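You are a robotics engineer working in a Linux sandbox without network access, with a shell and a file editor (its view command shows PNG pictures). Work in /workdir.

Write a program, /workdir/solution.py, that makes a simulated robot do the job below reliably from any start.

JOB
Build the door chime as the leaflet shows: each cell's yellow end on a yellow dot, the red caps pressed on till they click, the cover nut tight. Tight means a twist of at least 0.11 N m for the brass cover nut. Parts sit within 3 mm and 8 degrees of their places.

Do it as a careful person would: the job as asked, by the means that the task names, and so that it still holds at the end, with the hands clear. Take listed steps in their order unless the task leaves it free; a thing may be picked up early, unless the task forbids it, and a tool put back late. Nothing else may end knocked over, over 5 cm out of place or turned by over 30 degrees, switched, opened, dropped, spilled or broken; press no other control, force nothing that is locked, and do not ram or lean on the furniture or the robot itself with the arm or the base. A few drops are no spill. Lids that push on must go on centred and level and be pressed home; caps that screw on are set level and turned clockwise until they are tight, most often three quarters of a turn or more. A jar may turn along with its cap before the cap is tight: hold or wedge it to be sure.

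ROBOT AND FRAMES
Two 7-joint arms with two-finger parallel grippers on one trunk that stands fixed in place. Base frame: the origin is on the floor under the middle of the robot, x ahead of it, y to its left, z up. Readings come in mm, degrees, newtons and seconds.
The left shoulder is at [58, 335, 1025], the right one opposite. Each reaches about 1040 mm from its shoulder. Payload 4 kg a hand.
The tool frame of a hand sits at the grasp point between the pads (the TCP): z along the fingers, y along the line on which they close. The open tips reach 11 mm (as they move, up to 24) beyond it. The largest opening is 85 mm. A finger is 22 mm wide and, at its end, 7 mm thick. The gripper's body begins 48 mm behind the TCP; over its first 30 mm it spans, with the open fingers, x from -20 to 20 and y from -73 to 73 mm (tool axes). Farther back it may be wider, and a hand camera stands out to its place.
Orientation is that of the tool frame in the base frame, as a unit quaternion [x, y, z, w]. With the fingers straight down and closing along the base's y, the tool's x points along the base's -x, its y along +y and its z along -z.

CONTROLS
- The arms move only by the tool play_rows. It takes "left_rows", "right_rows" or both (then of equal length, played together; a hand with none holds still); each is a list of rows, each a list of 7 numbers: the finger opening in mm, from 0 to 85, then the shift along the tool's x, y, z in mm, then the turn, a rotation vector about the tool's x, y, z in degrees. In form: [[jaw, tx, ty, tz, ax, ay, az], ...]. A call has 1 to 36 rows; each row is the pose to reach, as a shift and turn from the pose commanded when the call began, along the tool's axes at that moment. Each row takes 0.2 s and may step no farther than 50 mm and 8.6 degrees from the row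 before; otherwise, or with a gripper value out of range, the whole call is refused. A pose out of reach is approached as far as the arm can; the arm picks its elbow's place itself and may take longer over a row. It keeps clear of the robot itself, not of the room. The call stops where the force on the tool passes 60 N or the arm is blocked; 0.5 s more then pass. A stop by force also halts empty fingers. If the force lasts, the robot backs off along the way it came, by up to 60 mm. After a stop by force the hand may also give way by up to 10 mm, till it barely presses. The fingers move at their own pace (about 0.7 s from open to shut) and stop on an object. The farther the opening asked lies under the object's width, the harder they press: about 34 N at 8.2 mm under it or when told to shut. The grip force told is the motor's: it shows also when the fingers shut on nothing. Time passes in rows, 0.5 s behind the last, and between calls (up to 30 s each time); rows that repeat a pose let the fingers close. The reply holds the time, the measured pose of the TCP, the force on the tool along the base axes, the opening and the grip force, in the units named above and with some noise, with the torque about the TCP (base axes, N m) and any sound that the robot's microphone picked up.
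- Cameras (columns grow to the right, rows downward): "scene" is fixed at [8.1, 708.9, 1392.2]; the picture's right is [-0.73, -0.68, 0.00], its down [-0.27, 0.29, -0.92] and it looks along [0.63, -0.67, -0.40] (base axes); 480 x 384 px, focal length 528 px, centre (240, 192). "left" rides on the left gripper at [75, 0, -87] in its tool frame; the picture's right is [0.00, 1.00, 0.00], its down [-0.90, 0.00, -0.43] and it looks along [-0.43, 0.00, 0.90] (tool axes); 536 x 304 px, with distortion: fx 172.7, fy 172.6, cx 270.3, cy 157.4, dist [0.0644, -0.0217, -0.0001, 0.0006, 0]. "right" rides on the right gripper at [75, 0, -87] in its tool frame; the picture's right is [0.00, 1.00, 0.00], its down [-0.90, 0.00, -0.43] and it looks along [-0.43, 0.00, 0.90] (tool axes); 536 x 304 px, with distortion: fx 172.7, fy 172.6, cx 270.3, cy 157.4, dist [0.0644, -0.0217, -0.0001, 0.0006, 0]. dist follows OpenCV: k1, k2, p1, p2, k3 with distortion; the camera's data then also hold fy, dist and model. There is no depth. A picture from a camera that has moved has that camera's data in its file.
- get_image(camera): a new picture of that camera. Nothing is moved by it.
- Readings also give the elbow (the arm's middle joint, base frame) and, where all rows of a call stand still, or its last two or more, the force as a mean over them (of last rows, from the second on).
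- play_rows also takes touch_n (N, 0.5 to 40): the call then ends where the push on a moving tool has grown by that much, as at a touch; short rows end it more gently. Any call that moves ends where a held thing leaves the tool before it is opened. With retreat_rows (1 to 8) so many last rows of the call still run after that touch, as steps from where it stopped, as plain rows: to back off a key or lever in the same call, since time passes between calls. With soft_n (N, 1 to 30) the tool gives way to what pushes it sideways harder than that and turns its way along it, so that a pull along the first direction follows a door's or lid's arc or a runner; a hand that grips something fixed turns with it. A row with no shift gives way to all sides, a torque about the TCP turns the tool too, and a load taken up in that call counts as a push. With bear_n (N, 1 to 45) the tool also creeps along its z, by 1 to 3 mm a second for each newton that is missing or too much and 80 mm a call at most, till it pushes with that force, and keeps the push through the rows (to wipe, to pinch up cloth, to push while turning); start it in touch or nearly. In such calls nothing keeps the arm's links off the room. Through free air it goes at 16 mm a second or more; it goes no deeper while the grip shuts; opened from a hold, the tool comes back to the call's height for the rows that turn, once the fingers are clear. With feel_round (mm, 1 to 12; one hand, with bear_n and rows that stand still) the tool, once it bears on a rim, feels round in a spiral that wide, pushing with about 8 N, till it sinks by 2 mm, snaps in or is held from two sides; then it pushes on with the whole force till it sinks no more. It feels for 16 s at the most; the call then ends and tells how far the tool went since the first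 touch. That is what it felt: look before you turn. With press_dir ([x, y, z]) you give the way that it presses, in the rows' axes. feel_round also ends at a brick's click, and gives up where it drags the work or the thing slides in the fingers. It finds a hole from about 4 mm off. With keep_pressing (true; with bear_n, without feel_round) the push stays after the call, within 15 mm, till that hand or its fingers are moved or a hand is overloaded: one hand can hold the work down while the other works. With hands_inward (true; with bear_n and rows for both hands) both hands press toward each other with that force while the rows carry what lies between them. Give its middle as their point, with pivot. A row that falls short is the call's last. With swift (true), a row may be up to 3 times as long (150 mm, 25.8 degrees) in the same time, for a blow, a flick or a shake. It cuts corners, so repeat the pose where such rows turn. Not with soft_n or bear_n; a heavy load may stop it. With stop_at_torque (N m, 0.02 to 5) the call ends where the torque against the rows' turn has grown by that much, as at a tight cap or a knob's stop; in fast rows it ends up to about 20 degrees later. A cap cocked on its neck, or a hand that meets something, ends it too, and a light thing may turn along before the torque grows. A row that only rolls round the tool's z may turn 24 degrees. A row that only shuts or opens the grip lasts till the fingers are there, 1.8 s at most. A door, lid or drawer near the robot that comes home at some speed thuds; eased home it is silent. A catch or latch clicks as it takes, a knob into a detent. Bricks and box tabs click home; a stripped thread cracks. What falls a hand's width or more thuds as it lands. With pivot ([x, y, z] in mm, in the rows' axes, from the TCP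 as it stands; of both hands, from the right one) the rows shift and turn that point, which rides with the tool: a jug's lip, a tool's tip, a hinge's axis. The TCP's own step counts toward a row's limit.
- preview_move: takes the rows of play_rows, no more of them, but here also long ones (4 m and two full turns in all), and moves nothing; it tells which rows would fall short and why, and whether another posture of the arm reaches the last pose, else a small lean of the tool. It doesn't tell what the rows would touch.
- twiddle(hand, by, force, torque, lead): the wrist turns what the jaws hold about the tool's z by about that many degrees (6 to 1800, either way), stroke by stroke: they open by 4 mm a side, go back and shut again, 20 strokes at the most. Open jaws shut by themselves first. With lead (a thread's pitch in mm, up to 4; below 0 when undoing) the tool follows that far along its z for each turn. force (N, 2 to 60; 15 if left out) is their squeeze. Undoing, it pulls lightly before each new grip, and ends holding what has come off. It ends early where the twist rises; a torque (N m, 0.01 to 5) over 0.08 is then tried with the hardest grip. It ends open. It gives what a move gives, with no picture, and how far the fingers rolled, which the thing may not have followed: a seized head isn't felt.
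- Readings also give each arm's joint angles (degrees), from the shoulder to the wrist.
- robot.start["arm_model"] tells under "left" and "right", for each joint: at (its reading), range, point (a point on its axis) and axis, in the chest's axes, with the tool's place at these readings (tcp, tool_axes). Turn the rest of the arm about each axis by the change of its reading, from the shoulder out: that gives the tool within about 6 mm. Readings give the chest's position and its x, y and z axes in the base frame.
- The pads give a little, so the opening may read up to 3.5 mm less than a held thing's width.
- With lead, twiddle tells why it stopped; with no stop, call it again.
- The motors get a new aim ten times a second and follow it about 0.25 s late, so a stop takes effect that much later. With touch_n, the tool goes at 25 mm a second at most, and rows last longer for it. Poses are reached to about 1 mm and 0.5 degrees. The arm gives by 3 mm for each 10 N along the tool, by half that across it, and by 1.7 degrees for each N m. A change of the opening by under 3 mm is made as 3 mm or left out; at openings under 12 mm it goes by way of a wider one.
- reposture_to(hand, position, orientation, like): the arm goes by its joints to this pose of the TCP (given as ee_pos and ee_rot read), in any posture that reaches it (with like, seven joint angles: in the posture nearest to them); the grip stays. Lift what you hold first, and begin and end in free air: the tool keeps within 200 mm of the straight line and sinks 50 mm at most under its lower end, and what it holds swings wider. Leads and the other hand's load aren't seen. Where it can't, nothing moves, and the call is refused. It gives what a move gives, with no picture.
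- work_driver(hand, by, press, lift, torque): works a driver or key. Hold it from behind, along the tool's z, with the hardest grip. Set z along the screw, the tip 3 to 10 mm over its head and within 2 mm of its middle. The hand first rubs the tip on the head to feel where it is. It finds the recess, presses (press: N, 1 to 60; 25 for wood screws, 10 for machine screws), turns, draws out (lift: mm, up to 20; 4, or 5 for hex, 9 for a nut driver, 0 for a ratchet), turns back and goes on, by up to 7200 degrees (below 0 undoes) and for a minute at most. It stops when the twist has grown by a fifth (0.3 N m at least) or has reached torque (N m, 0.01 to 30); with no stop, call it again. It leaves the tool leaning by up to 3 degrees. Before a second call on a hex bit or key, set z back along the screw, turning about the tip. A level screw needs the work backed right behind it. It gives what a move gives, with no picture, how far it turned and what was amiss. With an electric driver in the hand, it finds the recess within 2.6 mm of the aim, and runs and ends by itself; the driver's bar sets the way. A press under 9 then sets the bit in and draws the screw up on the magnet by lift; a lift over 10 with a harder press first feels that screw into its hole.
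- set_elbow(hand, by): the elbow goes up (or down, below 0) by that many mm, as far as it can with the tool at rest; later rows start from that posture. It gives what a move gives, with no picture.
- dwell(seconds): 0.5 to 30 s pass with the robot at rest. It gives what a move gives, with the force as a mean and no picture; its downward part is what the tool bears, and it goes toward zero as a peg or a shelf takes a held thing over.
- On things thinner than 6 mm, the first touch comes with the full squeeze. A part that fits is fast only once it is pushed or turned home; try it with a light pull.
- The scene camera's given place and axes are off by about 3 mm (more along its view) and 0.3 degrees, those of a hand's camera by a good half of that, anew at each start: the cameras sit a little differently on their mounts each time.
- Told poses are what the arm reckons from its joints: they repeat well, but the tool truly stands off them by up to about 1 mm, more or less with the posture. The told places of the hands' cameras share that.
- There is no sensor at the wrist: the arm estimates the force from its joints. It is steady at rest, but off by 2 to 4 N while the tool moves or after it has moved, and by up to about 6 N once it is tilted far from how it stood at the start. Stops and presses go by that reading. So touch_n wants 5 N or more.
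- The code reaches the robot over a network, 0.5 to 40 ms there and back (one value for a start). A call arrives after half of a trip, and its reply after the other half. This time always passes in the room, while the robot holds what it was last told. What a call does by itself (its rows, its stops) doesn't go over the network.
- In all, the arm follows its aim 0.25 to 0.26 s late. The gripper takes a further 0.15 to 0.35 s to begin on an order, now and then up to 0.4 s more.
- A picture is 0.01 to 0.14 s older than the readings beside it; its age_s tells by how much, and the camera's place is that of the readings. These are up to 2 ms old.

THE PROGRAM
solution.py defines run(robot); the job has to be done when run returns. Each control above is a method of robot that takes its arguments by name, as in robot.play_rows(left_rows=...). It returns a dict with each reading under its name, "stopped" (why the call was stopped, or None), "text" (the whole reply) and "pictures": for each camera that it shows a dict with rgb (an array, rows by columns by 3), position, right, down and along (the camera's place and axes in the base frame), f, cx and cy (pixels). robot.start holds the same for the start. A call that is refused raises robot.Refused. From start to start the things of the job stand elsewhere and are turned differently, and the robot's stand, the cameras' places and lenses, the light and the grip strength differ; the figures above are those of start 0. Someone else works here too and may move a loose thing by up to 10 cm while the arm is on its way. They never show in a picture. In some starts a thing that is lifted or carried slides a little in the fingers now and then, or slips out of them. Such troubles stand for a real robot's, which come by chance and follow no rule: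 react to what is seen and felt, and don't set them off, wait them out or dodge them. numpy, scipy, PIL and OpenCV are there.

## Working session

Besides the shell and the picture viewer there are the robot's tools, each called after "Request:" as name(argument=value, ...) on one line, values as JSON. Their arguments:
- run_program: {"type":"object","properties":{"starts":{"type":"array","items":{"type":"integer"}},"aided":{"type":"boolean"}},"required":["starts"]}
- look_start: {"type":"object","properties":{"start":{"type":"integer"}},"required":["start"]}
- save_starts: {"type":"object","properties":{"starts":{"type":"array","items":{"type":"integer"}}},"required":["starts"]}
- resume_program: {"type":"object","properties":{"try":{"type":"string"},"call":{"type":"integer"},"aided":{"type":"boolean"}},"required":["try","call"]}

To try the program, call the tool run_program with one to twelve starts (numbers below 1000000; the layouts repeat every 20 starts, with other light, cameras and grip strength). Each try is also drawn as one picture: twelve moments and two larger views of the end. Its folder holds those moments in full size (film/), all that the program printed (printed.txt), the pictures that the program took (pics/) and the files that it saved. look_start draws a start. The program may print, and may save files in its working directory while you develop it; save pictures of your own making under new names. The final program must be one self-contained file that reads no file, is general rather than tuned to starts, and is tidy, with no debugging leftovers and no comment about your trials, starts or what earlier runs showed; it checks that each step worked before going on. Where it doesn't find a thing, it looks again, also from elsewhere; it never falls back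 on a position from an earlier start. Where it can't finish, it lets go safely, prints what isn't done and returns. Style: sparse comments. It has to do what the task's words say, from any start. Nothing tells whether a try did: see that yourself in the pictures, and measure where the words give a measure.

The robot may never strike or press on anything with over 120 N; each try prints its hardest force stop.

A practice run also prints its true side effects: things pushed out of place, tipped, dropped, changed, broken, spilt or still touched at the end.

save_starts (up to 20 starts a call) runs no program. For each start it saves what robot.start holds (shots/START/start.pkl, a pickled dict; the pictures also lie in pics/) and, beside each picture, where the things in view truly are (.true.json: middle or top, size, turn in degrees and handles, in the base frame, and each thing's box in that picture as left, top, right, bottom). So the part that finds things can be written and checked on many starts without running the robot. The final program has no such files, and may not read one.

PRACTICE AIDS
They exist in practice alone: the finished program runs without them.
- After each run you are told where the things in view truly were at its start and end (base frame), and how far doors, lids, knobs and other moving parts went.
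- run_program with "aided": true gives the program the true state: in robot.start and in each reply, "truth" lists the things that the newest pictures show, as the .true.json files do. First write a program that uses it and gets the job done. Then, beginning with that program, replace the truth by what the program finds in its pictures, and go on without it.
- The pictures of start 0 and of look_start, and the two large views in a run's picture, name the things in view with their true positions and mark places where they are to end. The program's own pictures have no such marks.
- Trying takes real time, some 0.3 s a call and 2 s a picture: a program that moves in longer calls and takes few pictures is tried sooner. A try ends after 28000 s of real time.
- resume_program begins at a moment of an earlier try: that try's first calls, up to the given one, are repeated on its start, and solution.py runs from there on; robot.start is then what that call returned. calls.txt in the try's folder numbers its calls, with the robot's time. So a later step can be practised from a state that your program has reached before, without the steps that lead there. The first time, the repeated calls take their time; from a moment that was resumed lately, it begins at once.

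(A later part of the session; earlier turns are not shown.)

```bash
cd /workdir && cat src/a_vision.py src/b_parts.py
```

```text
"""Builds the door chime: cells, clamp, coil, grommets, tone bars, caps, cover, nut.

Lengths are in mm, angles in degrees, poses are 4x4 matrices. A part's frame has its
origin in the middle of its underside. The chime's frame is that of its base plate:
x towards the coil's end, y towards the long bar, z up from the bench.
"""
import copy
from contextlib import suppress
from dataclasses import dataclass, replace
from itertools import product

import cv2
import numpy as np
from scipy import ndimage
from scipy.spatial import ConvexHull
from scipy.spatial.transform import Rotation


# ---------------------------------------------------------------- geometry

def pose(x=0.0, y=0.0, z=0.0, yaw=0.0):
    T = np.eye(4)
    T[:3, :3] = Rotation.from_euler("z", yaw, degrees=True).as_matrix()
    T[:3, 3] = x, y, z
    return T


def twist(v):
    """The pose of a shift v[:3] and a rotation vector v[3:6]."""
    T = np.eye(4)
    T[:3, :3] = Rotation.from_rotvec(np.array(v[3:6], float), degrees=True).as_matrix()
    T[:3, 3] = v[:3]
    return T


def rolled(angle):
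    return twist([0, 0, 0, angle, 0, 0])


def pitched(angle):
    return twist([0, 0, 0, 0, angle, 0])


def untwist(T):
    return np.r_[T[:3, 3], Rotation.from_matrix(T[:3, :3]).as_rotvec(degrees=True)]


def inv(T):
    return np.linalg.inv(T)


def apply(T, points):
    return np.asarray(points, float) @ T[:3, :3].T + T[:3, 3]


def yaw_of(T):
    return float(np.degrees(np.arctan2(T[1, 0], T[0, 0])))


def tilt_of(T):
    return float(np.degrees(np.arccos(np.clip(T[2, 2], -1, 1))))


def roll_of(T):
    return float(np.degrees(np.arctan2(T[2, 1], T[2, 2])))


def wrap(angle, period=360.0):
    return (angle + period / 2) % period - period / 2


def apart(A, B):
    return float(np.hypot(*(A[:2, 3] - B[:2, 3])))


def box(length, width, z0, z1, x=0.0, y=0.0):
    return np.array([[x + i * length / 2, y + j * width / 2, z]
                     for z in {z0, z1} for i in (-1, 1) for j in (-1, 1)], float)


def rounded(length, width, z0, z1, r, x=0.0):
    rings = [(r * (1 - np.cos(a)), r * (1 - np.sin(a))) for a in np.radians([0, 30, 60, 90])]
    return np.vstack([box(length - 2 * d, width - 2 * d, z0 + h, z1 - h, x) for d, h in rings])


def cylinder(diameter, z0, z1, x=0.0, y=0.0):
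    a = np.linspace(0, 2 * np.pi, 32, endpoint=False)
    ring = np.c_[x + np.cos(a) * diameter / 2, y + np.sin(a) * diameter / 2]
    return np.vstack([np.c_[ring, np.full(len(a), z)] for z in {z0, z1}])


def rod(diameter, x0, x1, z):
    return cylinder(diameter, x0, x1)[:, ::-1] + [0, 0, z]


# ---------------------------------------------------------------- pictures

# Mixes of red, green and blue (each relative to the bench's wood) in which a material stands out.
TINTS = {"white": (-1, 0, 1), "brass": (-1.5, 2, -0.5), "red": (1, -1, 0), "cell": (-1, 2, -1),
         "dark": (-1, 0, 0), "blue": (-1, 0, 0.6), "light": (0, 1, 0), "not dark": (1, 0, 0),
         "not brass": (1.5, -2, 0.5)}


def ramp(value, low, high):
    return np.clip((value - low) / (high - low), 0, 1)


def likeness(colour, material):
    """From 0 to 1, how much colours (relative to the wood) look like a material."""
    r, g, b = np.moveaxis(np.maximum(colour, 0.01), -1, 0)
    warm, yellow = np.log(r / g), np.log(g / b)
    tests = {
        "wood": lambda: ramp(abs(warm), 0.22, 0.12) * ramp(yellow, -0.35, -0.2) * ramp(r, 0.2, 0.35),
        "white": lambda: ramp(yellow, -0.1, -0.25) * ramp(g, 0.55, 0.8) * ramp(warm, -0.6, -0.45),
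        "dark": lambda: ramp(r, 0.45, 0.3) * ramp(warm, -0.6, -0.4) * ramp(yellow, 0.9, 0.5),
        "grey": lambda: ramp(r, 0.6, 0.45) * ramp(warm, 0.1, 0.0) * ramp(warm, -0.7, -0.5),
        "red": lambda: ramp(warm, 0.22, 0.42) * ramp(yellow, 0.9, 0.6) * ramp(r, 0.12, 0.22),
        "orange": lambda: ramp(warm, 0.2, 0.35) * ramp(yellow, 0.3, 0.6) * ramp(r, 0.25, 0.4),
        "brown": lambda: ramp(warm, 0.08, 0.18) * ramp(g, 0.7, 0.5),
        "blue": lambda: ramp(warm, -0.35, -0.6) * ramp(yellow, -0.4, -0.7),
        "green": lambda: ramp(warm, -0.35, -0.65) * ramp(yellow, -0.55, -0.35),
        "brass": lambda: (ramp(yellow - 11 * warm, 0.35, 0.65) * ramp(yellow, 0.25, 0.45)
                          * ramp(warm, -0.45, -0.3) * ramp(r, 0.2, 0.35)),
    }
    return tests[material]().astype(np.float32)


def tip_reach(gap):
    """How far the fingertips stand beyond the TCP."""
    return float(np.interp(gap, [0, 20, 30, 40, 60, 85], [24, 24, 23.3, 22.3, 18.7, 11]))


def gripper_solids(gap):
    g, t = gap / 2, tip_reach(gap)
    solids = [box(40, 80, -70, -48)]
    for s in (-1, 1):
        solids.append(box(22, 12, t - 42, t - 3, 0, s * (g + 6)))
        solids.append(np.vstack([box(26, 33, t - 40, t - 40, 0, s * (g + 16.5)),
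                                 box(36, 55 + g / 3, -62, -62, 0, s * (36 + g / 6))]))
    return solids


class View:
    """A hand camera's picture, with the camera's corrected pose."""

    def __init__(self, picture, mount, tool, gap, wood=None):
        self.told = np.eye(4)
        axes = np.c_[picture["right"], picture["down"], picture["along"]]
        self.told[:3, :3] = Rotation.from_matrix(axes).as_matrix()
        self.told[:3, 3] = picture["position"]
        self.place(mount)
        self.tool, self.gap = tool, gap
        self.focal = np.array([picture["f"], picture.get("fy", picture["f"])])
        self.centre = np.array([picture["cx"], picture["cy"]])
        self.dist = np.array(picture.get("dist", np.zeros(5)), float)
        self.rgb = np.asarray(picture["rgb"], np.float32)[..., :3]
        self.clear = np.pad(np.ones(np.subtract(self.rgb.shape[:2], 4), np.uint8), 2)
        self.hide(apply(tool, solid) for solid in gripper_solids(gap))
        self.wood = self.wood_colour(wood)
        self.colour = (self.rgb + 4) / (self.wood + 4)

    def place(self, mount):
        self.camera = self.told @ twist(mount)
        self.eye = self.camera[:3, 3]

    def hide(self, solids):
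        for solid in solids:
            points = np.linspace(solid[:, None], solid[None], 13).reshape(-1, 3)
            points = points[(points - self.eye) @ self.camera[:3, 2] > 10]
            if len(points):
                cv2.fillConvexPoly(self.clear, cv2.convexHull(self.project(points).round().astype(np.int32)), 0)

    def without(self, solids):
        other = copy.copy(self)
        other.clear = self.clear.copy()
        other.hide(solids)
        return other

    def wood_colour(self, guess):
        pixels = self.rgb[self.clear > 0][::5] + 4
        hue = np.log(pixels[:, :2] / pixels[:, 1:])
        usable = (pixels[:, 0] > 60) & (pixels[:, 0] < 254)
        if guess is None:
            aim, span = np.array([0.3, 0.7]), np.array([0.15, 0.35])
        else:
            aim, span = np.log((guess[:2] + 4) / (guess[1:] + 4)), np.array([0.06, 0.2])
        alike = usable & (np.abs(hue - aim) < span).all(1)
        if alike.sum() < 1000 and guess is not None:
            return guess
        return (np.median(pixels[alike if alike.any() else usable], axis=0) - 4).astype(np.float32)

    def flat(self, points):
        p = (np.asarray(points, float) - self.eye) @ self.camera[:3, :3]
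        return p[..., :2] / np.maximum(p[..., 2:], 1.0)

    def project(self, points):
        q = self.flat(points)
        x, y = q[..., 0], q[..., 1]
        k1, k2, p1, p2, k3 = self.dist
        r = np.minimum(x * x + y * y, 3.3)
        g = 1 + r * (k1 + r * (k2 + r * k3))
        bent = np.stack([x * g + 2 * p1 * x * y + p2 * (r + 2 * x * x),
                         y * g + 2 * p2 * x * y + p1 * (r + 2 * y * y)], -1)
        return np.clip(bent * self.focal + self.centre, -3000, 3000)

    def sample(self, image, pixels, method=cv2.INTER_LINEAR):
        pixels = np.asarray(pixels, np.float32)
        return cv2.remap(image, pixels[..., 0], pixels[..., 1], method)

    def tint(self, name):
        return self.colour @ np.array(TINTS[name], np.float32)

    def colours_at(self, points):
        """Colours at a grid of points, and whether each is in sight."""
        pixels = self.project(points)
        return self.sample(self.colour, pixels), self.sample(self.clear, pixels, cv2.INTER_NEAREST) > 0


def find_edges(view, shape, T, reach):
    """Looks across the outlines of a shape's solids for the picture's edges.

    Returns the outline points (in the shape's frame), their outward normals and the
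    edges' places (in the picture), and a weight for each."""
    found = []
    for tint in sorted({tint for _, tint in shape}):
        points, tangents = [], []
        for solid in (s for s, t in shape if t == tint):
            flat = view.flat(apply(T, solid)) * view.focal
            ring = cv2.convexHull(flat.astype(np.float32), returnPoints=False)[:, 0]
            a, b = ring, np.roll(ring, -1)
            lengths = np.linalg.norm(flat[b] - flat[a], axis=1) + 1e-9
            ends = np.cumsum(lengths)
            count = int(np.clip(ends[-1] / 2, 16, 400))
            along = (np.arange(count) + 0.5) * ends[-1] / count
            k = np.searchsorted(ends, along)
            step = solid[b[k]] - solid[a[k]]
            points.append(solid[b[k]] - step * ((ends[k] - along) / lengths[k])[:, None])
            tangents.append(step / np.linalg.norm(step, axis=1, keepdims=True))
        points, tangents = np.vstack(points), np.vstack(tangents)
        pixels = view.project(apply(T, points))
        d = view.project(apply(T, points + 0.2 * tangents)) - pixels
        normals = np.c_[d[:, 1], -d[:, 0]] / (np.linalg.norm(d, axis=1, keepdims=True) + 1e-12)
        offsets = np.arange(-reach - 1.5, reach + 1.51, 0.25)
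        lines = pixels[:, None] + offsets[None, :, None] * normals[:, None]
        near = lines[:, np.abs(offsets) <= 1.5]
        seen = view.sample(view.clear, near, cv2.INTER_NEAREST).all(1)
        profile = view.sample(view.tint(tint), lines, cv2.INTER_CUBIC)
        drop = -4 * ndimage.gaussian_filter1d(profile, 2.5, axis=1, order=1, mode="nearest")
        drop *= view.sample(view.clear, lines, cv2.INTER_NEAREST)
        best = 6 + np.argmax((drop * (1 - 0.4 * (offsets / reach) ** 2))[:, 6:-6], axis=1)
        before, peak, after = (drop[np.arange(len(best)), best + i] for i in (-1, 0, 1))
        fine = 0.5 * (after - before) / np.maximum(2 * peak - before - after, 1e-6)
        edges = pixels + normals * (offsets[best] + 0.25 * np.clip(fine, -3, 3))[:, None]
        usual = np.percentile(peak[seen], 70) if seen.any() else 1.0
        weight = np.clip(peak / max(0.7 * usual, 0.04), 0, 1) ** 2 * (peak > 0.02) * (np.abs(fine) < 3)
        found.append([part[seen] for part in (points, normals, edges, weight)])
    return [np.concatenate(parts) for parts in zip(*found)]


def solve(misses, weights, x, prior, spread, scale):
    """Robust Gauss-Newton steps; returns the estimate and its standard deviations."""
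    for _ in range(4):
        r = misses(x)
        J = np.stack([(misses(x + 0.01 * e) - r) / 0.01 for e in np.eye(len(x))], 1)
        w = 3 * weights / (1 + (r / scale) ** 2) ** 2
        H = J.T @ (J * w[:, None]) + np.diag(1 / spread ** 2)
        x = x - np.linalg.solve(H, J.T @ (w * r) + (x - prior) / spread ** 2)
    return x, np.sqrt(np.diag(np.linalg.inv(H)))


class Fit:
    """The pose near T at which a shape's outlines lie on the edges in the views.

    spread tells how far it may differ from T along and about the shape's own axes."""

    def __init__(self, views, shape, T, spread, reach=6):
        spread = np.r_[np.maximum(spread, 1e-3), 0.3]
        x = np.zeros(7)
        for span in (reach, reach, (reach + 2) / 2, 2, 1.5):
            edges = [find_edges(view, shape, T @ twist(x), span) for view in views]
            weights = np.concatenate([e[3] for e in edges])

            def misses(x):
                at = T @ twist(x)
                return np.concatenate([((view.project(apply(at, points)) - seen) * normals).sum(1) + x[6]
                                       for view, (points, normals, seen, _) in zip(views, edges)])

            x, sigma = solve(misses, weights, x, np.zeros(7), spread, max(0.5, span - 1))
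        self.pose, self.sigma, self.swell = T @ twist(x), sigma[:6], x[6]
        good = (np.abs(misses(x)) < 0.7) & (weights > 0.2)
        self.support = int(good.sum())
        self.score = self.support / max(len(good), 8)


# ---------------------------------------------------------------- the kit

PLATE_TOP, BED_TOP, COLLAR_TOP, PIN_TOP, STUD_TOP = 8.0, 11.0, 14.0, 36.0, 59.3
CRADLES = (-72.0, -44.0, -16.0, 12.0)
DOT_Y = 18.5
PINS = ((-56.0, 45.0), (56.0, 45.0), (-40.0, -45.0), (40.0, -45.0))
STUD_X = 58.0


@dataclass(eq=False)
class Part:
    name: str
    size: tuple          # length, width, height
    shape: list          # convex solids, each with the tint that shows its outline
    patch: tuple         # what is searched for: material, length, width, x, z, margin
    marks: tuple = ()    # materials that show at points on its top
    period: int = 360    # the turn after which it looks the same, 0 if round
    rest: float = 0.0    # the height of the rack on which it is laid out
    tips: float = 1.5    # where the fingertips go, over its underside
    width: float = 14.0  # what the fingers then span
    spare: float = 3.0   # by how much that may be more
    grip_x: float = 0.0
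    squeeze: float = 9.0                      # how far under its width the fingers are sent
    play: tuple = (2, 0.3, 0, 0, 0, 0)        # how it may be off in the fingers
    held: list = None                         # its shape there, if the fingers hide much of it

    @property
    def turns(self):
        return range(0, 360, 180 if self.period else 15)

    @property
    def opening(self):
        return self.width + self.spare + 7

    def grip(self, yaw, pitch, roll=0):
        """A hand's pose, in the part's frame, as it holds the part."""
        tips = pose(self.grip_x, 0, self.tips + 11 * np.abs(np.sin(np.radians([pitch, roll]))).sum(), yaw)
        return tips @ pitched(-pitch) @ rolled(roll) @ pose(z=tip_reach(self.width))


def holes(diameter, x, z, tint):
    return [(cylinder(diameter, z, z, side * x), tint) for side in (-1, 1)]


def tone_bar(name, length, x):
    return Part(name, (length, 20, 4), [(box(length, 20, 4, 4), "brass")] + holes(6.5, x, 4, "not brass"),
                ("brass", length, 20, 0, 4, 4), period=180, rest=12, tips=-1.5, width=20,
                play=(2, 0.5, 1, 1, 2, 1))


PLATE = Part("base", (230, 125, 8), [(rounded(230, 125, 0, PLATE_TOP, 1.5), "white")],
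             ("white", 230, 125, 0, 6, 8), period=180)
CELL = Part("cell", (50, 14.2, 14.2), [(rod(13.1, -24.3, 24.3, 7.1), "cell")],
            ("green", 34, 14, -8, 7, 6), (("brass", [(15, 0, 14), (20, 0, 14)]),),
            rest=5.4, tips=3.5, width=14.2)
CLAMP = Part("clamp", (158, 14, 9), [(box(158, 14, 3.5, 9), "blue")],
             ("blue", 158, 14, 0, 7, 6), period=180, rest=12, tips=1.5, play=(2, 0.5, 0.3, 0.3, 1, 1))
< truncated lines 352-353 >
...) for end in (-1, 1)],
            ("orange", 28, 28, 0, 22, 12), period=180, tips=17, width=26, play=(2, 0.3, 2, 0, 0, 0),
            held=[(box(32, 25.5, 28, 28), "not dark")])
GROMMET = Part("grommet", (14, 14, 10), [(cylinder(13, 0.5, 9.5), "dark")],
               ("dark", 14, 14, 0, 5, 7), period=0, squeeze=5)
LONG_BAR = tone_bar("long bar", 190, 56)
SHORT_BAR = tone_bar("short bar", 156, 40)
CAP = Part("cap", (14, 14, 12), [(np.vstack([cylinder(13, 0, 11), cylinder(11, 12, 12)]), "red")],
           ("red", 14, 14, 0, 6, 8), period=0)
COVER = Part("cover", (230, 125, 51),
             [(rounded(95.5, 24, 36, 51, 2.5, -26), "light")]
             + [(box(3.75, 25.75, 39, 39, 12 * i - 89.5, y), "dark") for i in range(16) for y in (-39, 39)],
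             ("white", 95, 24, -26, 48, 10),
             (("brown", [(x, y, 39) for x in (40, 75, 105) for y in (-18, 18)]),
              ("brown", [(-100, y, 39) for y in (-18, 0, 18)])), tips=41, width=24, grip_x=-5,
             play=(2, 2, 1, 3, 2, 1))
NUT = Part("nut", (22, 22, 14), [(cylinder(22.3, 14, 14), "brass"), (cylinder(6, 14, 14), "not brass")],
           ("brass", 22, 22, 0, 14, 6), period=0, tips=4, width=22)

# For a part in any pose: its solids, each with the materials that show where it is.
BODIES = {CELL: [(rod(13.1, -24.3, 9.5, 7.1), "green"), (rod(13.1, 9.5, 24.3, 7.1), "brass")],
          CLAMP: [(box(158, 14, 3.5, 9), "blue")],
          COIL: [(box(33, 25.5, 12, 29), "orange", "red"), (box(40, 28, 0, 12), "grey")]
          + [(box(3.5, 28, 12, 30, x), "grey") for x in (-18.25, 18.25)],
          GROMMET: [(cylinder(13, 0.5, 9.5), "dark")],
          LONG_BAR: [(box(190, 20, 0, 4), "brass")],
          SHORT_BAR: [(box(156, 20, 0, 4), "brass")],
          CAP: [(cylinder(13, 0, 11.5), "red")],
          COVER: [(box(230, 125, 0, 39), "brown", "dark"), (box(95, 24, 39, 51, -26), "white")],
          NUT: [(cylinder(22, 4, 14), "brass"), (cylinder(12, 0, 4), "brass")]}
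LOOKALIKES = {CAP: (COIL,), GROMMET: (COIL, COVER), COIL: (CAP, COVER), LONG_BAR: (SHORT_BAR,), SHORT_BAR: (LONG_BAR,)}


def solids_of(part, T, margin=2.0):
    length, width, height = part.size
    return apply(T, box(length + 2 * margin, width + 2 * margin, 0, height + margin))


# ---------------------------------------------------------------- finding things

def patch_scores(like, seen, length, width, margin, pitch):
    """How well a rectangle along the map's rows is filled, and its surroundings are not."""
    def mean(l, w, x=0.0, y=0.0):
        size = (int(l / pitch) | 1, int(w / pitch) | 1)
        value = (cv2.blur(like, size) + 0.03) / (cv2.blur(seen, size) + 0.06)
        return np.roll(value, (-round(y / pitch), -round(x / pitch)), (0, 1))

    end = min(0.7 * width, length / 3)
    inner = [mean(0.7 * length, 0.7 * width)]
    if length > 1.5 * width:
        inner += [mean(end, 0.7 * width, s * (length - end - 4) / 2) for s in (-1, 1)]
    outer = [mean(6, width, s * (length / 2 + margin + 3)) for s in (-1, 1)]
    outer += [mean(length, 6, 0, s * (width / 2 + margin + 3)) for s in (-1, 1)]
    whole = mean(length + 2, width + 2)
    return 0.6 * (np.min(inner, axis=0) - np.max(outer, axis=0)) + 0.4 * whole


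def candidates(view, part, centre, radius):
    """For each place around centre where the part's patch shows, the rough poses it may have."""
    material, length, width, x, z, margin = part.patch
    pitch = 2.0 if width < 50 else 4.0
    n = int((radius + length / 2 + 20) / pitch)
    X, Y = np.meshgrid(*[np.arange(-n, n + 1) * pitch] * 2)
    colour, seen = view.colours_at(np.dstack([X, Y, np.full_like(X, z)]) + centre)
    maps = np.dstack([likeness(colour, material) * seen, seen]).astype(np.float32)
    best, turn = np.zeros(X.shape, np.float32), np.zeros(X.shape)
    for yaw in np.arange(0, 180, max(3, 500 // length)) if length > width else [0]:
        M = cv2.getRotationMatrix2D((n, n), float(yaw), 1)
        turned = cv2.warpAffine(maps, M, X.shape)
        score = patch_scores(*cv2.split(turned), length, width, margin, pitch)
        score = cv2.warpAffine(score, M, X.shape, flags=cv2.WARP_INVERSE_MAP)
        turn[score > best] = yaw
        best = np.maximum(best, score)
    best[np.hypot(X, Y) > radius] = 0
    found = []
    while best.max() > 0.45 and len(found) < 8:
        k = np.unravel_index(best.argmax(), best.shape)
        flips = range(0, part.period or 1, 180 if length > width else 20)
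        found.append([pose(*centre + [X[k], Y[k], 0], turn[k] + flip) @ pose(-x) for flip in flips])
        best[np.hypot(X - X[k], Y - Y[k]) < max(width, 0.3 * length)] = 0
    return found


def share(view, material, points):
    """How much the points that are in sight look like the material; 0.5 if none is."""
    colour, seen = view.colours_at(np.asarray(points)[None])
    return float(likeness(colour, material)[seen].mean()) if seen.any() else 0.5


def shows(view, part, T):
    """Whether the part's colours show where they would if it were at T."""
    material, length, width, x, z, _ = part.patch
    patch = np.vstack([box(k * length, width / 2, z, z, x) for k in (0.4, 0.5, 0.6)])
    return all(share(view, material, apply(T, points)) > 0.4 for material, points in ((material, patch), *part.marks))


def lying(views, part, T, reach=6, rise=0.0):
    spread = [6, 6, rise, 0, 0, 6 if part.period else 0]
    if part is COVER:
        T, reach = Fit(views, part.shape[:1], T, spread, 2 * reach).pose, 2
    return Fit(views, part.shape, T, spread, reach)


def sightings(view, part, centre, radius):
    """The fits of this part that the view shows lying around centre, and at its height."""
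    fits = []
    for poses in candidates(view, part, centre, radius):
        tried = [lying([view], part, T, 4) for T in poses
                 if all(share(view, material, apply(T, points)) > 0.4 for material, points in part.marks)]
        fits += sorted((fit for fit in tried if fit.score > 0.35), key=lambda fit: fit.score)[-1:]
    return fits


class Skin:
    """Tells how well a part's outside, in many poses at once, covers its materials in the views."""

    def __init__(self, views, part):
        self.views, self.patches = views, []
        # The nut shines: it shows its own colour only where it faces up.
        self.lit, self.gain = ((0.35, 0.7), 10) if part is NUT else ((-3, -2), 4)
        random = np.random.default_rng(0)
        hulls = [ConvexHull(solid - [0, 0, part.size[2] / 2]) for solid, *_ in BODIES[part]]
        step = sum(hull.area for hull in hulls) / (120 * len(hulls))
        for hull, (_, *materials) in zip(hulls, BODIES[part]):
            facets = hull.points[hull.simplices]
            areas = np.linalg.norm(np.cross(*(facets[:, i] - facets[:, 0] for i in (1, 2))), axis=1) / 2
            k = np.searchsorted(np.cumsum(areas), np.arange(step / 2, areas.sum(), step))
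            points, normals = (facets[k] * random.dirichlet([1, 1, 1], len(k))[..., None]).sum(1), hull.equations[k, :3]
            probes = np.c_[points + normals / 2, np.ones(len(k))]
            outside = np.all([(probes @ other.equations.T).max(1) > 0 for other in hulls], axis=0)
            likes = [np.max([likeness(view.colour, material) for material in materials], axis=0) for view in views]
            maps = [cv2.GaussianBlur(np.where(view.clear, like - 0.4, -0.05), (0, 0), 0.8)
                    for view, like in zip(views, likes)]
            self.patches.append((points[outside], normals[outside], maps))

    def at(self, points, patch=0):
        maps = self.patches[patch][2]
        return np.array([view.sample(image, view.project(points)) for view, image in zip(self.views, maps)])

    def covers(self, places, turns):
        rays = np.array([view.eye - places for view in self.views])
        rays = np.einsum("vni,nij->vnj", rays / np.linalg.norm(rays, axis=2, keepdims=True), turns)
        main, *others = (
            (np.maximum(rays @ normals.T, 0) * ramp(turns[:, 2] @ normals.T, *self.lit)
             * self.at(points @ turns.transpose(0, 2, 1) + places[:, None], i)).sum(2)
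            for i, (points, normals, _) in enumerate(self.patches))
        total = main + np.minimum(sum(others), 2 * np.maximum(main, 0))
        # A view may be spoilt by glare, or by something in front of the part.
        return np.maximum(self.gain * total / sum(len(patch[0]) for patch in self.patches), -0.1).mean(0)


def rough_pose(views, part, centre, radius):
    """A random search for the pose, however tilted, in which the part covers most of its colours."""
    skin, random = Skin(views, part), np.random.default_rng(0)
    corners = np.vstack([points for points, *_ in skin.patches])

    def score(x):
        turns = Rotation.from_euler("xyz", x[:, 3:], degrees=True).as_matrix()
        value = skin.covers(x[:, :3], turns)
        if not part.period:
            value -= 0.6 * (skin.at(x[:, None, :3] + cylinder(part.width + 18, 0, 0)[::4]).mean((0, 2)) + 0.4)
        lowest = x[:, 2] + (turns[:, 2] @ corners.T).min(1)
        return value - (np.abs(x[:, 4]) > 50) - 0.05 * np.maximum(centre[2] - 1 - lowest, 0)

    places = centre + [0, 0, 40] + random.uniform(-1, 1, (600, 500, 3)) * [radius, radius, 38]
    promise = (skin.at(places).mean(0) * random.uniform(0.5, 1, places.shape[:2])).ravel()
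    places = places.reshape(-1, 3)[np.argsort(-promise)[:2000]].repeat(3, axis=0)
    x = np.c_[places, random.uniform(-1, 1, places.shape) * [25 if part is COVER else 180, 30, 180]]
    size = np.ptp(corners, axis=0)
    for noise in np.geomspace(2 + size[0] / 15, 0.3, 30):
        x = x[np.argsort(-score(x))[:60]]
        steps = random.normal(0, noise, (600, 6)) * np.r_[1, 1, 1, 100 / size[[1, 0, 0]]]
        steps[:, 3::2] += random.choice([0, 90, 180, -90], (600, 2), p=[0.85, 0.05, 0.05, 0.05])
        x = np.vstack([x, x.repeat(10, axis=0) + steps * (random.random((600, 6)) < 0.5)])
    scores = score(x)
    x, y, z, roll, pitch, yaw = x[scores.argmax()]
    return pose(x, y, z, yaw) @ pitched(pitch) @ rolled(roll) @ pose(z=-part.size[2] / 2), scores.max()


def hollowness(views, T):
    """How much darker than its rim the middle of a cap's top looks, if the cap is at T."""
    darker, weights = [0.0], [0.05]
    for view in views:
        ray = view.eye - apply(T, [0, 0, 12])
        (middle, seen), (rim, _) = (view.colours_at(apply(T, cylinder(d, 11.5, 11.5))[None]) for d in (2, 9))
        darker.append(np.log(rim[..., 0].mean() / max(middle[..., 0].mean(), 0.01) + 0.01))
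        weights.append(seen.all() * max(0, ray @ T[:3, 2] / np.linalg.norm(ray) - 0.1))
    return np.average(darker, weights=weights)


def boss_side(views, T):
    """For a nut on its side whose rim is centred at T: how much more brass shows beyond its -z face than its +z face."""
    boss = cylinder(10, 6.5, 8)
    boss = boss[boss[:, :2] @ T[2, :2] > 2]
    rays = [(view.eye - T[:3, 3]) / np.linalg.norm(view.eye - T[:3, 3]) for view in views]
    more = [share(view, "brass", apply(T, boss * [1, 1, -1])) - share(view, "brass", apply(T, boss)) for view in views]
    return np.average(more, weights=[np.exp(-(ray @ T[:3, 2] / 0.25) ** 2) for ray in rays])


def refine_nut(views, T):
    """The nut's fit about its middle, from what faces up: its top, its underside and boss, or a strip of its rim."""
    face = pose(*T[:3, 3] + [0, 0, 7 if abs(T[2, 2]) < 0.8 else 5 + 2 * T[2, 2]])
    fits = [Fit(views, [(cylinder(22.3, z, z), "brass"), (cylinder(6, hole, hole), "dark")],
                face @ rolled(flip) @ pose(z=-z), [3, 3, 3, 3, 3, 0], 5) for z, hole, flip in ((7, 7, 0), (-3, -7, 180))]
    if abs(T[2, 2]) < 0.8:
        rim = cylinder(22, -5, 5)
        T = pose(*T[:3, 3], np.degrees(np.arctan2(T[0, 2], -T[1, 2]))) @ rolled(90)
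        fit = Fit(views, [(rim[rim[:, 1] > 5], "brass")], T, [1.5, 1.5, 3, 0, 10, 0], 4)
        log("boss", boss_side(views, fit.pose))  #D
        fit.pose = fit.pose @ pitched(180 * (boss_side(views, fit.pose) < 0)) @ pose(z=-2)
        fits.append(fit)
    return max(fits, key=lambda fit: fit.score)


def refine(views, part, T):
    """The fit of a part that lies roughly at T. A round part stands on a face or lies on its side."""
    half = pose(z=part.size[2] / 2)
    shape = [(solid - half[:3, 3], tint) for solid, tint in part.shape]
    T = T @ half
    if part is COIL or part is COVER:
        fit = Fit(views, shape, T, [2, 3, 3, 3, 3, 3], 4)
    elif part.period:
        T = T @ rolled(-roll_of(T))
        fit = Fit(views, shape, T, [2, 3, 3, 0, 3, 3], 4)
        for roll in () if part is CELL else (-60, -30, 30, 60, 90):
            other = Fit(views, shape, T @ rolled(roll), [2, 3, 3, 3, 3, 3], 4)
            fit = other if other.score > fit.score + 0.12 else fit
    elif part is NUT:
        fit = refine_nut(views, T)
    else:
        T = pose(*T[:3, 3])
        fits = [Fit(views, shape, T @ pose(yaw=yaw) @ rolled(90), [3, 3, 3, 3, 10, 0], 4) for yaw in range(0, 180, 30)]
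        fit = max([Fit(views, shape, T, [3, 3, 3, 3, 3, 0], 4)] + fits, key=lambda fit: fit.score)
    if part is CAP:
        ends = [hollowness(views, fit.pose @ rolled(flip) @ inv(half)) for flip in (0, 180)]
        log("ends", ends)  #D
        if ends[0] > (0.25 if tilt_of(fit.pose) < 45 else ends[1]):
            fit.pose = fit.pose @ rolled(180)
    fit.pose = fit.pose @ inv(half)
    return fit


def locate(views, part, centre, radius):
    """The poses of parts of this kind that lie anyhow, and on anything, around centre."""
    for _ in range(1 if part.size[0] > 100 else 4):
        T, cover = rough_pose(views, part, centre, radius)
        if cover < 0.1:
            break
        fit = refine(views, part, T)
        log("located", part.name, cover, fit.score, fit.support, apply(fit.pose, [0, 0, part.size[2] / 2]), tilt_of(fit.pose))  #D
        if fit.score > 0.3 and cover + fit.score > (0.62 if part is GROMMET else 0.5):
            yield fit.pose
        views = [view.without([solids_of(part, T)]) for view in views]


def fit_mount(views, T):
    """The camera's offset on its mount and the plate's pose that agree best with all views, and how well."""
    spread = np.array([2.5, 2.5, 4, 0.2, 0.2, 0.2, 5, 5, 0.1, 0.1, 0.1, 3, 0.3])
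    x = np.zeros(13)

    def placed(x):
        for view in views:
            view.place(x[:6])
        return T @ twist(x[6:12])

    def misses(x):
        at = placed(x)
        return np.concatenate([((view.project(apply(at, points)) - seen) * normals).sum(1) + x[12]
                               for view, (points, normals, seen, _) in zip(views, edges)])

    for span in (8, 6, 4, 2, 1.5, 1.5):
        edges = [find_edges(view, PLATE.shape, placed(x), span) for view in views]
        x, _ = solve(misses, np.concatenate([e[3] for e in edges]), x, np.zeros(13), spread, max(0.5, span - 1))
    at = placed(x)
    at = pose(*at[:3, 3], yaw_of(at))
    return x[:6], at, min(Fit([view], PLATE.shape, at, np.zeros(6), 2).score for view in views)
```

```bash
cd /workdir && cat src/c_hand.py src/z_debug.py; sed -n 56,64p src/b_parts.py
```

```text
# ---------------------------------------------------------------- the arms

FLIP = np.diag([-1.0, 1.0, -1.0, 1.0])
REACH, WRIST, TIPS = 722.0, 310.0, 24.0


def raised(T, by):
    return pose(z=by) @ T


def posed(coordinates):
    return pose(*coordinates[:3], coordinates[6]) @ twist(np.r_[0, 0, 0, coordinates[3:6]])


def envelope(gap):
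    """Points on the outside of a hand: fingers, knuckles, body, wrist and camera."""
    g, t = gap / 2, tip_reach(gap)
    parts = [box(l, 2 * w, z, z) for l in (0, 22) for w, z in ((g, -t), (g + 7, -t), (g + 12, 12 - t))]
    parts += [box(30, 2 * g + 64, 42 - t, 42 - t), box(40, g + 104, 50, 75)]
    parts += [cylinder(90 if z < 300 else 112, z, z)[::4] for z in range(90, 400, 40)]
    parts += [box(40, w, 70, 115, -78) for w in (0, 124)]
    return np.vstack(parts)


class Slipped(Exception):
    pass


class Hand:
    """One arm. Its poses are the TCP's, with z up the fingers and x away from the camera."""

    def __init__(self, robot, side):
        self.robot, self.side = robot, side
        self.sign = 1 if side == "left" else -1
        self.shoulder = np.array(robot.start["chest position"]) + [58, 335 * self.sign, 0]
        self.clicks = 0
        self.read(robot.start)
        self.aim, self.jaw = self.at, 85.0
        self.mount, self.wood, self.chime = np.zeros(6), None, None
        self.load = self.grip = self.origin = None

    def read(self, reply):
        tool = np.eye(4)
        tool[:3, :3] = Rotation.from_quat(reply[self.side + "_ee_rot"]).as_matrix()
        tool[:3, 3] = reply[self.side + "_ee_pos"]
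        self.at = tool @ FLIP
        self.gap = reply[self.side + "_opening"]
        self.squeeze = reply[self.side + "_grasp_force"]
        self.force = np.array(reply[self.side + "_ft_force"])
        self.elbow = np.array(reply[self.side + "_elbow"])
        self.joints = np.array(reply[self.side + "_joint angles"])
        self.clicks += any(line.startswith("heard") and ("snap" in line or "click" in line)
                           for line in reply["text"].splitlines())

    def holds(self, part):
        return (self.squeeze > 2 or self.gap > self.jaw + 3) and -5.5 < self.gap - part.width < part.spare

    def outline(self):
        """Points on the load, in the hand's frame."""
        length, width, height = self.load.size
        return apply(inv(self.grip), np.vstack([box(k * length, width, 0, height) for k in (1, 0.7, 0.4, 0.1)]))

    def pinches(self):
        return self.squeeze > 2 and self.gap > 2

    def look(self):
        reply = self.robot.get_image(camera=self.side)
        view = View(reply["pictures"][self.side], self.mount, self.at @ FLIP, self.gap, self.wood)
        if self.wood is None:
            self.wood = view.wood
        keep(self, reply, view)  #D
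        return view

    def slack(self, H):
        return REACH - np.linalg.norm(apply(H, [0, 0, WRIST]) - self.shoulder)

    def bearing(self, H):
        return np.degrees(np.arctan2(H[1, 3] - self.shoulder[1], H[0, 3] - self.shoulder[0]))

    def roll(self, H):
        """How far the last joint stands from its outer stop; it goes from about -10 to 335."""
        return wrap(self.sign * (yaw_of(H) - self.bearing(H)) - 160) + 160

    def strain(self, H):
        """A cost for a pose: out of reach, across the trunk, near the wrist's stops."""
        roll, bearing = self.roll(H), np.radians(self.bearing(H))
        wrist_out = H[:2, 2] @ [np.cos(bearing), np.sin(bearing)]
        steep = max(0, tilt_of(H) - 25) / 30
        return (2 * max(0, -self.slack(raised(H, 25)), self.slack(H) - 400) + max(0, -self.sign * H[1, 3] - 130)
                + 0.5 * max(0, 10 - roll, roll - 320) + 8 * max(0, -5 - roll, roll - 330)
                + steep * max(0, 200 * abs(wrist_out + 0.4) - 30, 60 - roll, roll - 250) + abs(self.coordinates(H)[6]) / 30)

    def facing(self, H, yaw=0.0):
        """An upright pose at H's place, as near to this yaw as the last joint likes."""
        roll = wrap(self.sign * (yaw - self.bearing(H)) - 80) + 80
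        return pose(*H[:3, 3], self.bearing(H) + self.sign * max(roll, 30))

    def leaned(self, H):
        """H, leaning outwards about the fingertips as little as brings it within reach."""
        b = np.radians(self.bearing(H))
        axis = H[:3, :3].T @ [np.sin(b), -np.cos(b), 0]
        for angle in np.arange(0, 25, 0.5):
            leaning = H @ pose(z=-TIPS) @ twist(np.r_[0, 0, 0, axis * angle]) @ pose(z=TIPS)
            if self.slack(leaning) >= 0:
                break
        return leaning

    def coordinates(self, H):
        yaw = self.bearing(H) + self.sign * self.roll(H)
        return np.r_[H[:3, 3], untwist(inv(pose(*H[:3, 3], yaw)) @ H)[3:], yaw]

    def steps(self, start, goals, step):
        """The coordinates of the rows that lead from start through the goals."""
        points = [self.coordinates(start)]
        for goal in goals:
            a, b = points[-1], self.coordinates(goal)
            far, turn = np.linalg.norm((b - a)[:3]), np.linalg.norm((b - a)[3:6]) + abs(b[6] - a[6])
            if far > 0.02 or turn > 0.02 or len(points) == 1:
                points += list(np.linspace(a, b, 1 + int(np.ceil(max(far / step, turn / 8, 1) - 1e-3)))[1:])
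        return points

    def move(self, *goals, jaw=None, step=45.0, rest=0, **options):
        """Goes through the poses and stays for rest rows. Returns why it stopped, or None."""
        self.jaw = self.jaw if jaw is None else float(jaw)
        points = self.steps(self.aim, goals or [self.aim], step)
        points += points[-1:] * rest
        while len(points) > 1:
            count = int(np.cumprod([abs(p[6] - points[0][6]) < 170 for p in points[1:37]]).sum())
            way = [posed(p) for p in points[1:count + 1]]
            rows = [[self.jaw, *map(float, untwist(FLIP @ inv(self.aim) @ H @ FLIP))] for H in way]
            reply = self.robot.play_rows(**{self.side + "_rows": rows}, **options)
            self.read(reply)
            miss = untwist(inv(way[-1]) @ self.at)
            trace(self, way[-1], reply, options)  #D
            if self.load and not self.holds(self.load):
                self.aim, self.load = self.at, None
                raise Slipped
            if reply["stopped"]:
                self.aim = self.at
                return reply["stopped"]
            if np.linalg.norm(self.force) > 10:
                self.aim = way[-1]
            else:
                self.aim = self.at if np.abs(miss).max() > 2.5 else way[-1] @ twist(miss / 2)
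                if np.linalg.norm(miss[:3]) > 15 or np.linalg.norm(miss[3:]) > 8:
                    return "the arm fell short"
            points = [self.coordinates(self.aim)] + points[count:] * (count + 1 < len(points))
        return None

    def splay(self):
        """How far the elbow stands out of the upright plane through shoulder and wrist."""
        x, y, _ = apply(self.at, [0, 0, WRIST]) - self.shoulder
        return self.sign * (self.elbow - self.shoulder) @ [-y, x, 0] / np.hypot(x, y)

    def raise_elbow(self):
        """Keeps the elbow away from the walls."""
        if self.splay() > 45:
            self.follow(self.robot.set_elbow(hand=self.side, by=200))

    def wound_up(self):
        return self.splay() > 110 or np.abs(self.joints[[0, 2, 4]]).max() > 135

    def unwind(self):
        """Brings the joints back to an upright posture, with the tool where it is."""
        tool = self.at @ FLIP
        like = [-self.sign * self.bearing(self.at), 15, 0, 80, 0, 85, 170 - self.roll(self.at)]
        self.follow(self.robot.reposture_to(hand=self.side, position=tool[:3, 3].tolist(), like=list(map(float, like)),
                                            orientation=Rotation.from_matrix(tool[:3, :3]).as_quat().tolist()))

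    def follow(self, reply):
        self.read(reply)
        self.aim = self.at
        trace(self, self.aim, reply, "FOLLOW")  #D

    def set_jaw(self, jaw):
        self.load = None
        self.move(jaw=jaw, rest=2)

    def rise(self, by, **options):
        return self.move(self.leaned(raised(self.aim, by)), **options)

    def twiddle(self, by, torque):
        """Turns a nut clockwise. Tells whether the twist rose to the torque."""
        reply = self.robot.twiddle(hand=self.side, by=by, force=15, torque=torque, lead=1.0)
        self.follow(reply)
        self.jaw = self.gap
        return "rose to the torque" in (reply["stopped"] or "")


import pickle, time, sys
np.set_printoptions(precision=2, suppress=True, linewidth=220)
_t0 = time.time(); _n = [0, 0]; TAG = ['']; _f = open('log.txt', 'w')
def log(*a):
    print(f"[{time.time() - _t0:4.0f} c{_n[1]}]", *[round(float(x), 2) if isinstance(x, (float, np.floating)) else x for x in a], file=_f); _f.flush()
def keep(hand, reply, view):
    _n[0] += 1; _n[1] += 1
    d = dict(picture=reply["pictures"][hand.side], mount=hand.mount, tool=view.tool, gap=view.gap, wood=hand.wood, side=hand.side, chime=hand.chime, tag=TAG[0], truth=reply.get('truth'))
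    d['picture'] = dict(d['picture']); d['picture']['rgb'] = cv2.imencode('.png', np.ascontiguousarray(d['picture']['rgb']))[1].tobytes()
    pickle.dump(d, open(f"v{_n[0]:03d}.pkl", "wb")); view.n = _n[0]
    log(f"  view {_n[0]} {hand.side} {TAG[0]}")
def trace(hand, goal, reply, options):
    _n[1] += 1
    C = hand.chime if hand.chime is not None else np.eye(4)
    sound = [l for l in reply["text"].split("\n") if ':' not in l or not l.startswith(('time', 'left', 'right', 'chest', 'head pan', 'stops so far'))]
    log(f"    {hand.side[0]} at", (inv(C) @ hand.at)[:3, 3], f"yaw {yaw_of(hand.at):.0f} tilt {tilt_of(hand.at):.1f} err", C[:3, :3].T @ (hand.at[:3, 3] - goal[:3, 3]), "F", C[:3, :3].T @ hand.force, "gap", hand.gap, hand.squeeze,
        f"j {' '.join('%.0f' % a for a in reply[hand.side + '_joint angles'])} spl {hand.splay():.0f}", options or '', ' | '.join(s[:200].replace('the force on the tool changed by as much as was asked; the commanded pose now lies on the row\'s line, as far along as the tool got', 'TOUCH') for s in sound))
OFF = {}

STATE = None
import io, base64, zlib
class _P(pickle.Pickler):
    def persistent_id(self, o):
        if isinstance(o, Part): return o.name
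        if o is _robot[0]: return 'robot'
        if o is Hand: return 'Hand'
class _U(pickle.Unpickler):
    def persistent_load(self, n): return _robot[0] if n == 'robot' else Hand if n == 'Hand' else next(p for p in KIT if p.name == n)
_robot = [None]
def dump(job, left):
    _robot[0] = job.robot
    d = {k: v for k, v in vars(job).items() if k not in ('left', 'right', 'active', 'robot')}
    f = io.BytesIO(); _P(f).dump((left, d, vars(job.left), vars(job.right), job.active and job.active.side, list(_n)))
    open(f'state{_n[1]}.bin', 'wb').write(f.getvalue())
def restore(job):
    if STATE is None: return 0
    _robot[0] = job.robot
    left, d, l, r, a, n = _U(io.BytesIO(zlib.decompress(base64.b64decode(STATE)))).load()
    vars(job).update(d); vars(job.left).update(l); vars(job.right).update(r); job.active = a and getattr(job, a); _n[:] = n
    return left
_read0, _init0 = Hand.read, Hand.__init__
def _init(self, robot, side):
    if STATE is None: return _init0(self, robot, side)
    self.robot = robot
Hand.__init__ = _init
            ("green", 34, 14, -8, 7, 6), (("brass", [(15, 0, 14), (20, 0, 14)]),),
            rest=5.4, tips=3.5, width=14.2)
CLAMP = Part("clamp", (158, 14, 9), [(box(158, 14, 3.5, 9), "blue")],
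             ("blue", 158, 14, 0, 7, 6), period=180, rest=12, tips=1.5, play=(2, 0.5, 0.3, 0.3, 1, 1))
COIL = Part("coil", (62, 28, 30),
            [(box(33, 25.5, 29, 29), "red")] + [(rod(4, 21 * end, 31 * end, 19.5), "white") for end in (-1, 1)],
            ("orange", 28, 28, 0, 22, 12), period=180, tips=17, width=26, play=(2, 0.3, 2, 0, 0, 0),
            held=[(box(32, 25.5, 28, 28), "not dark")])
GROMMET = Part("grommet", (14, 14, 10), [(cylinder(13, 0.5, 9.5), "dark")],
```

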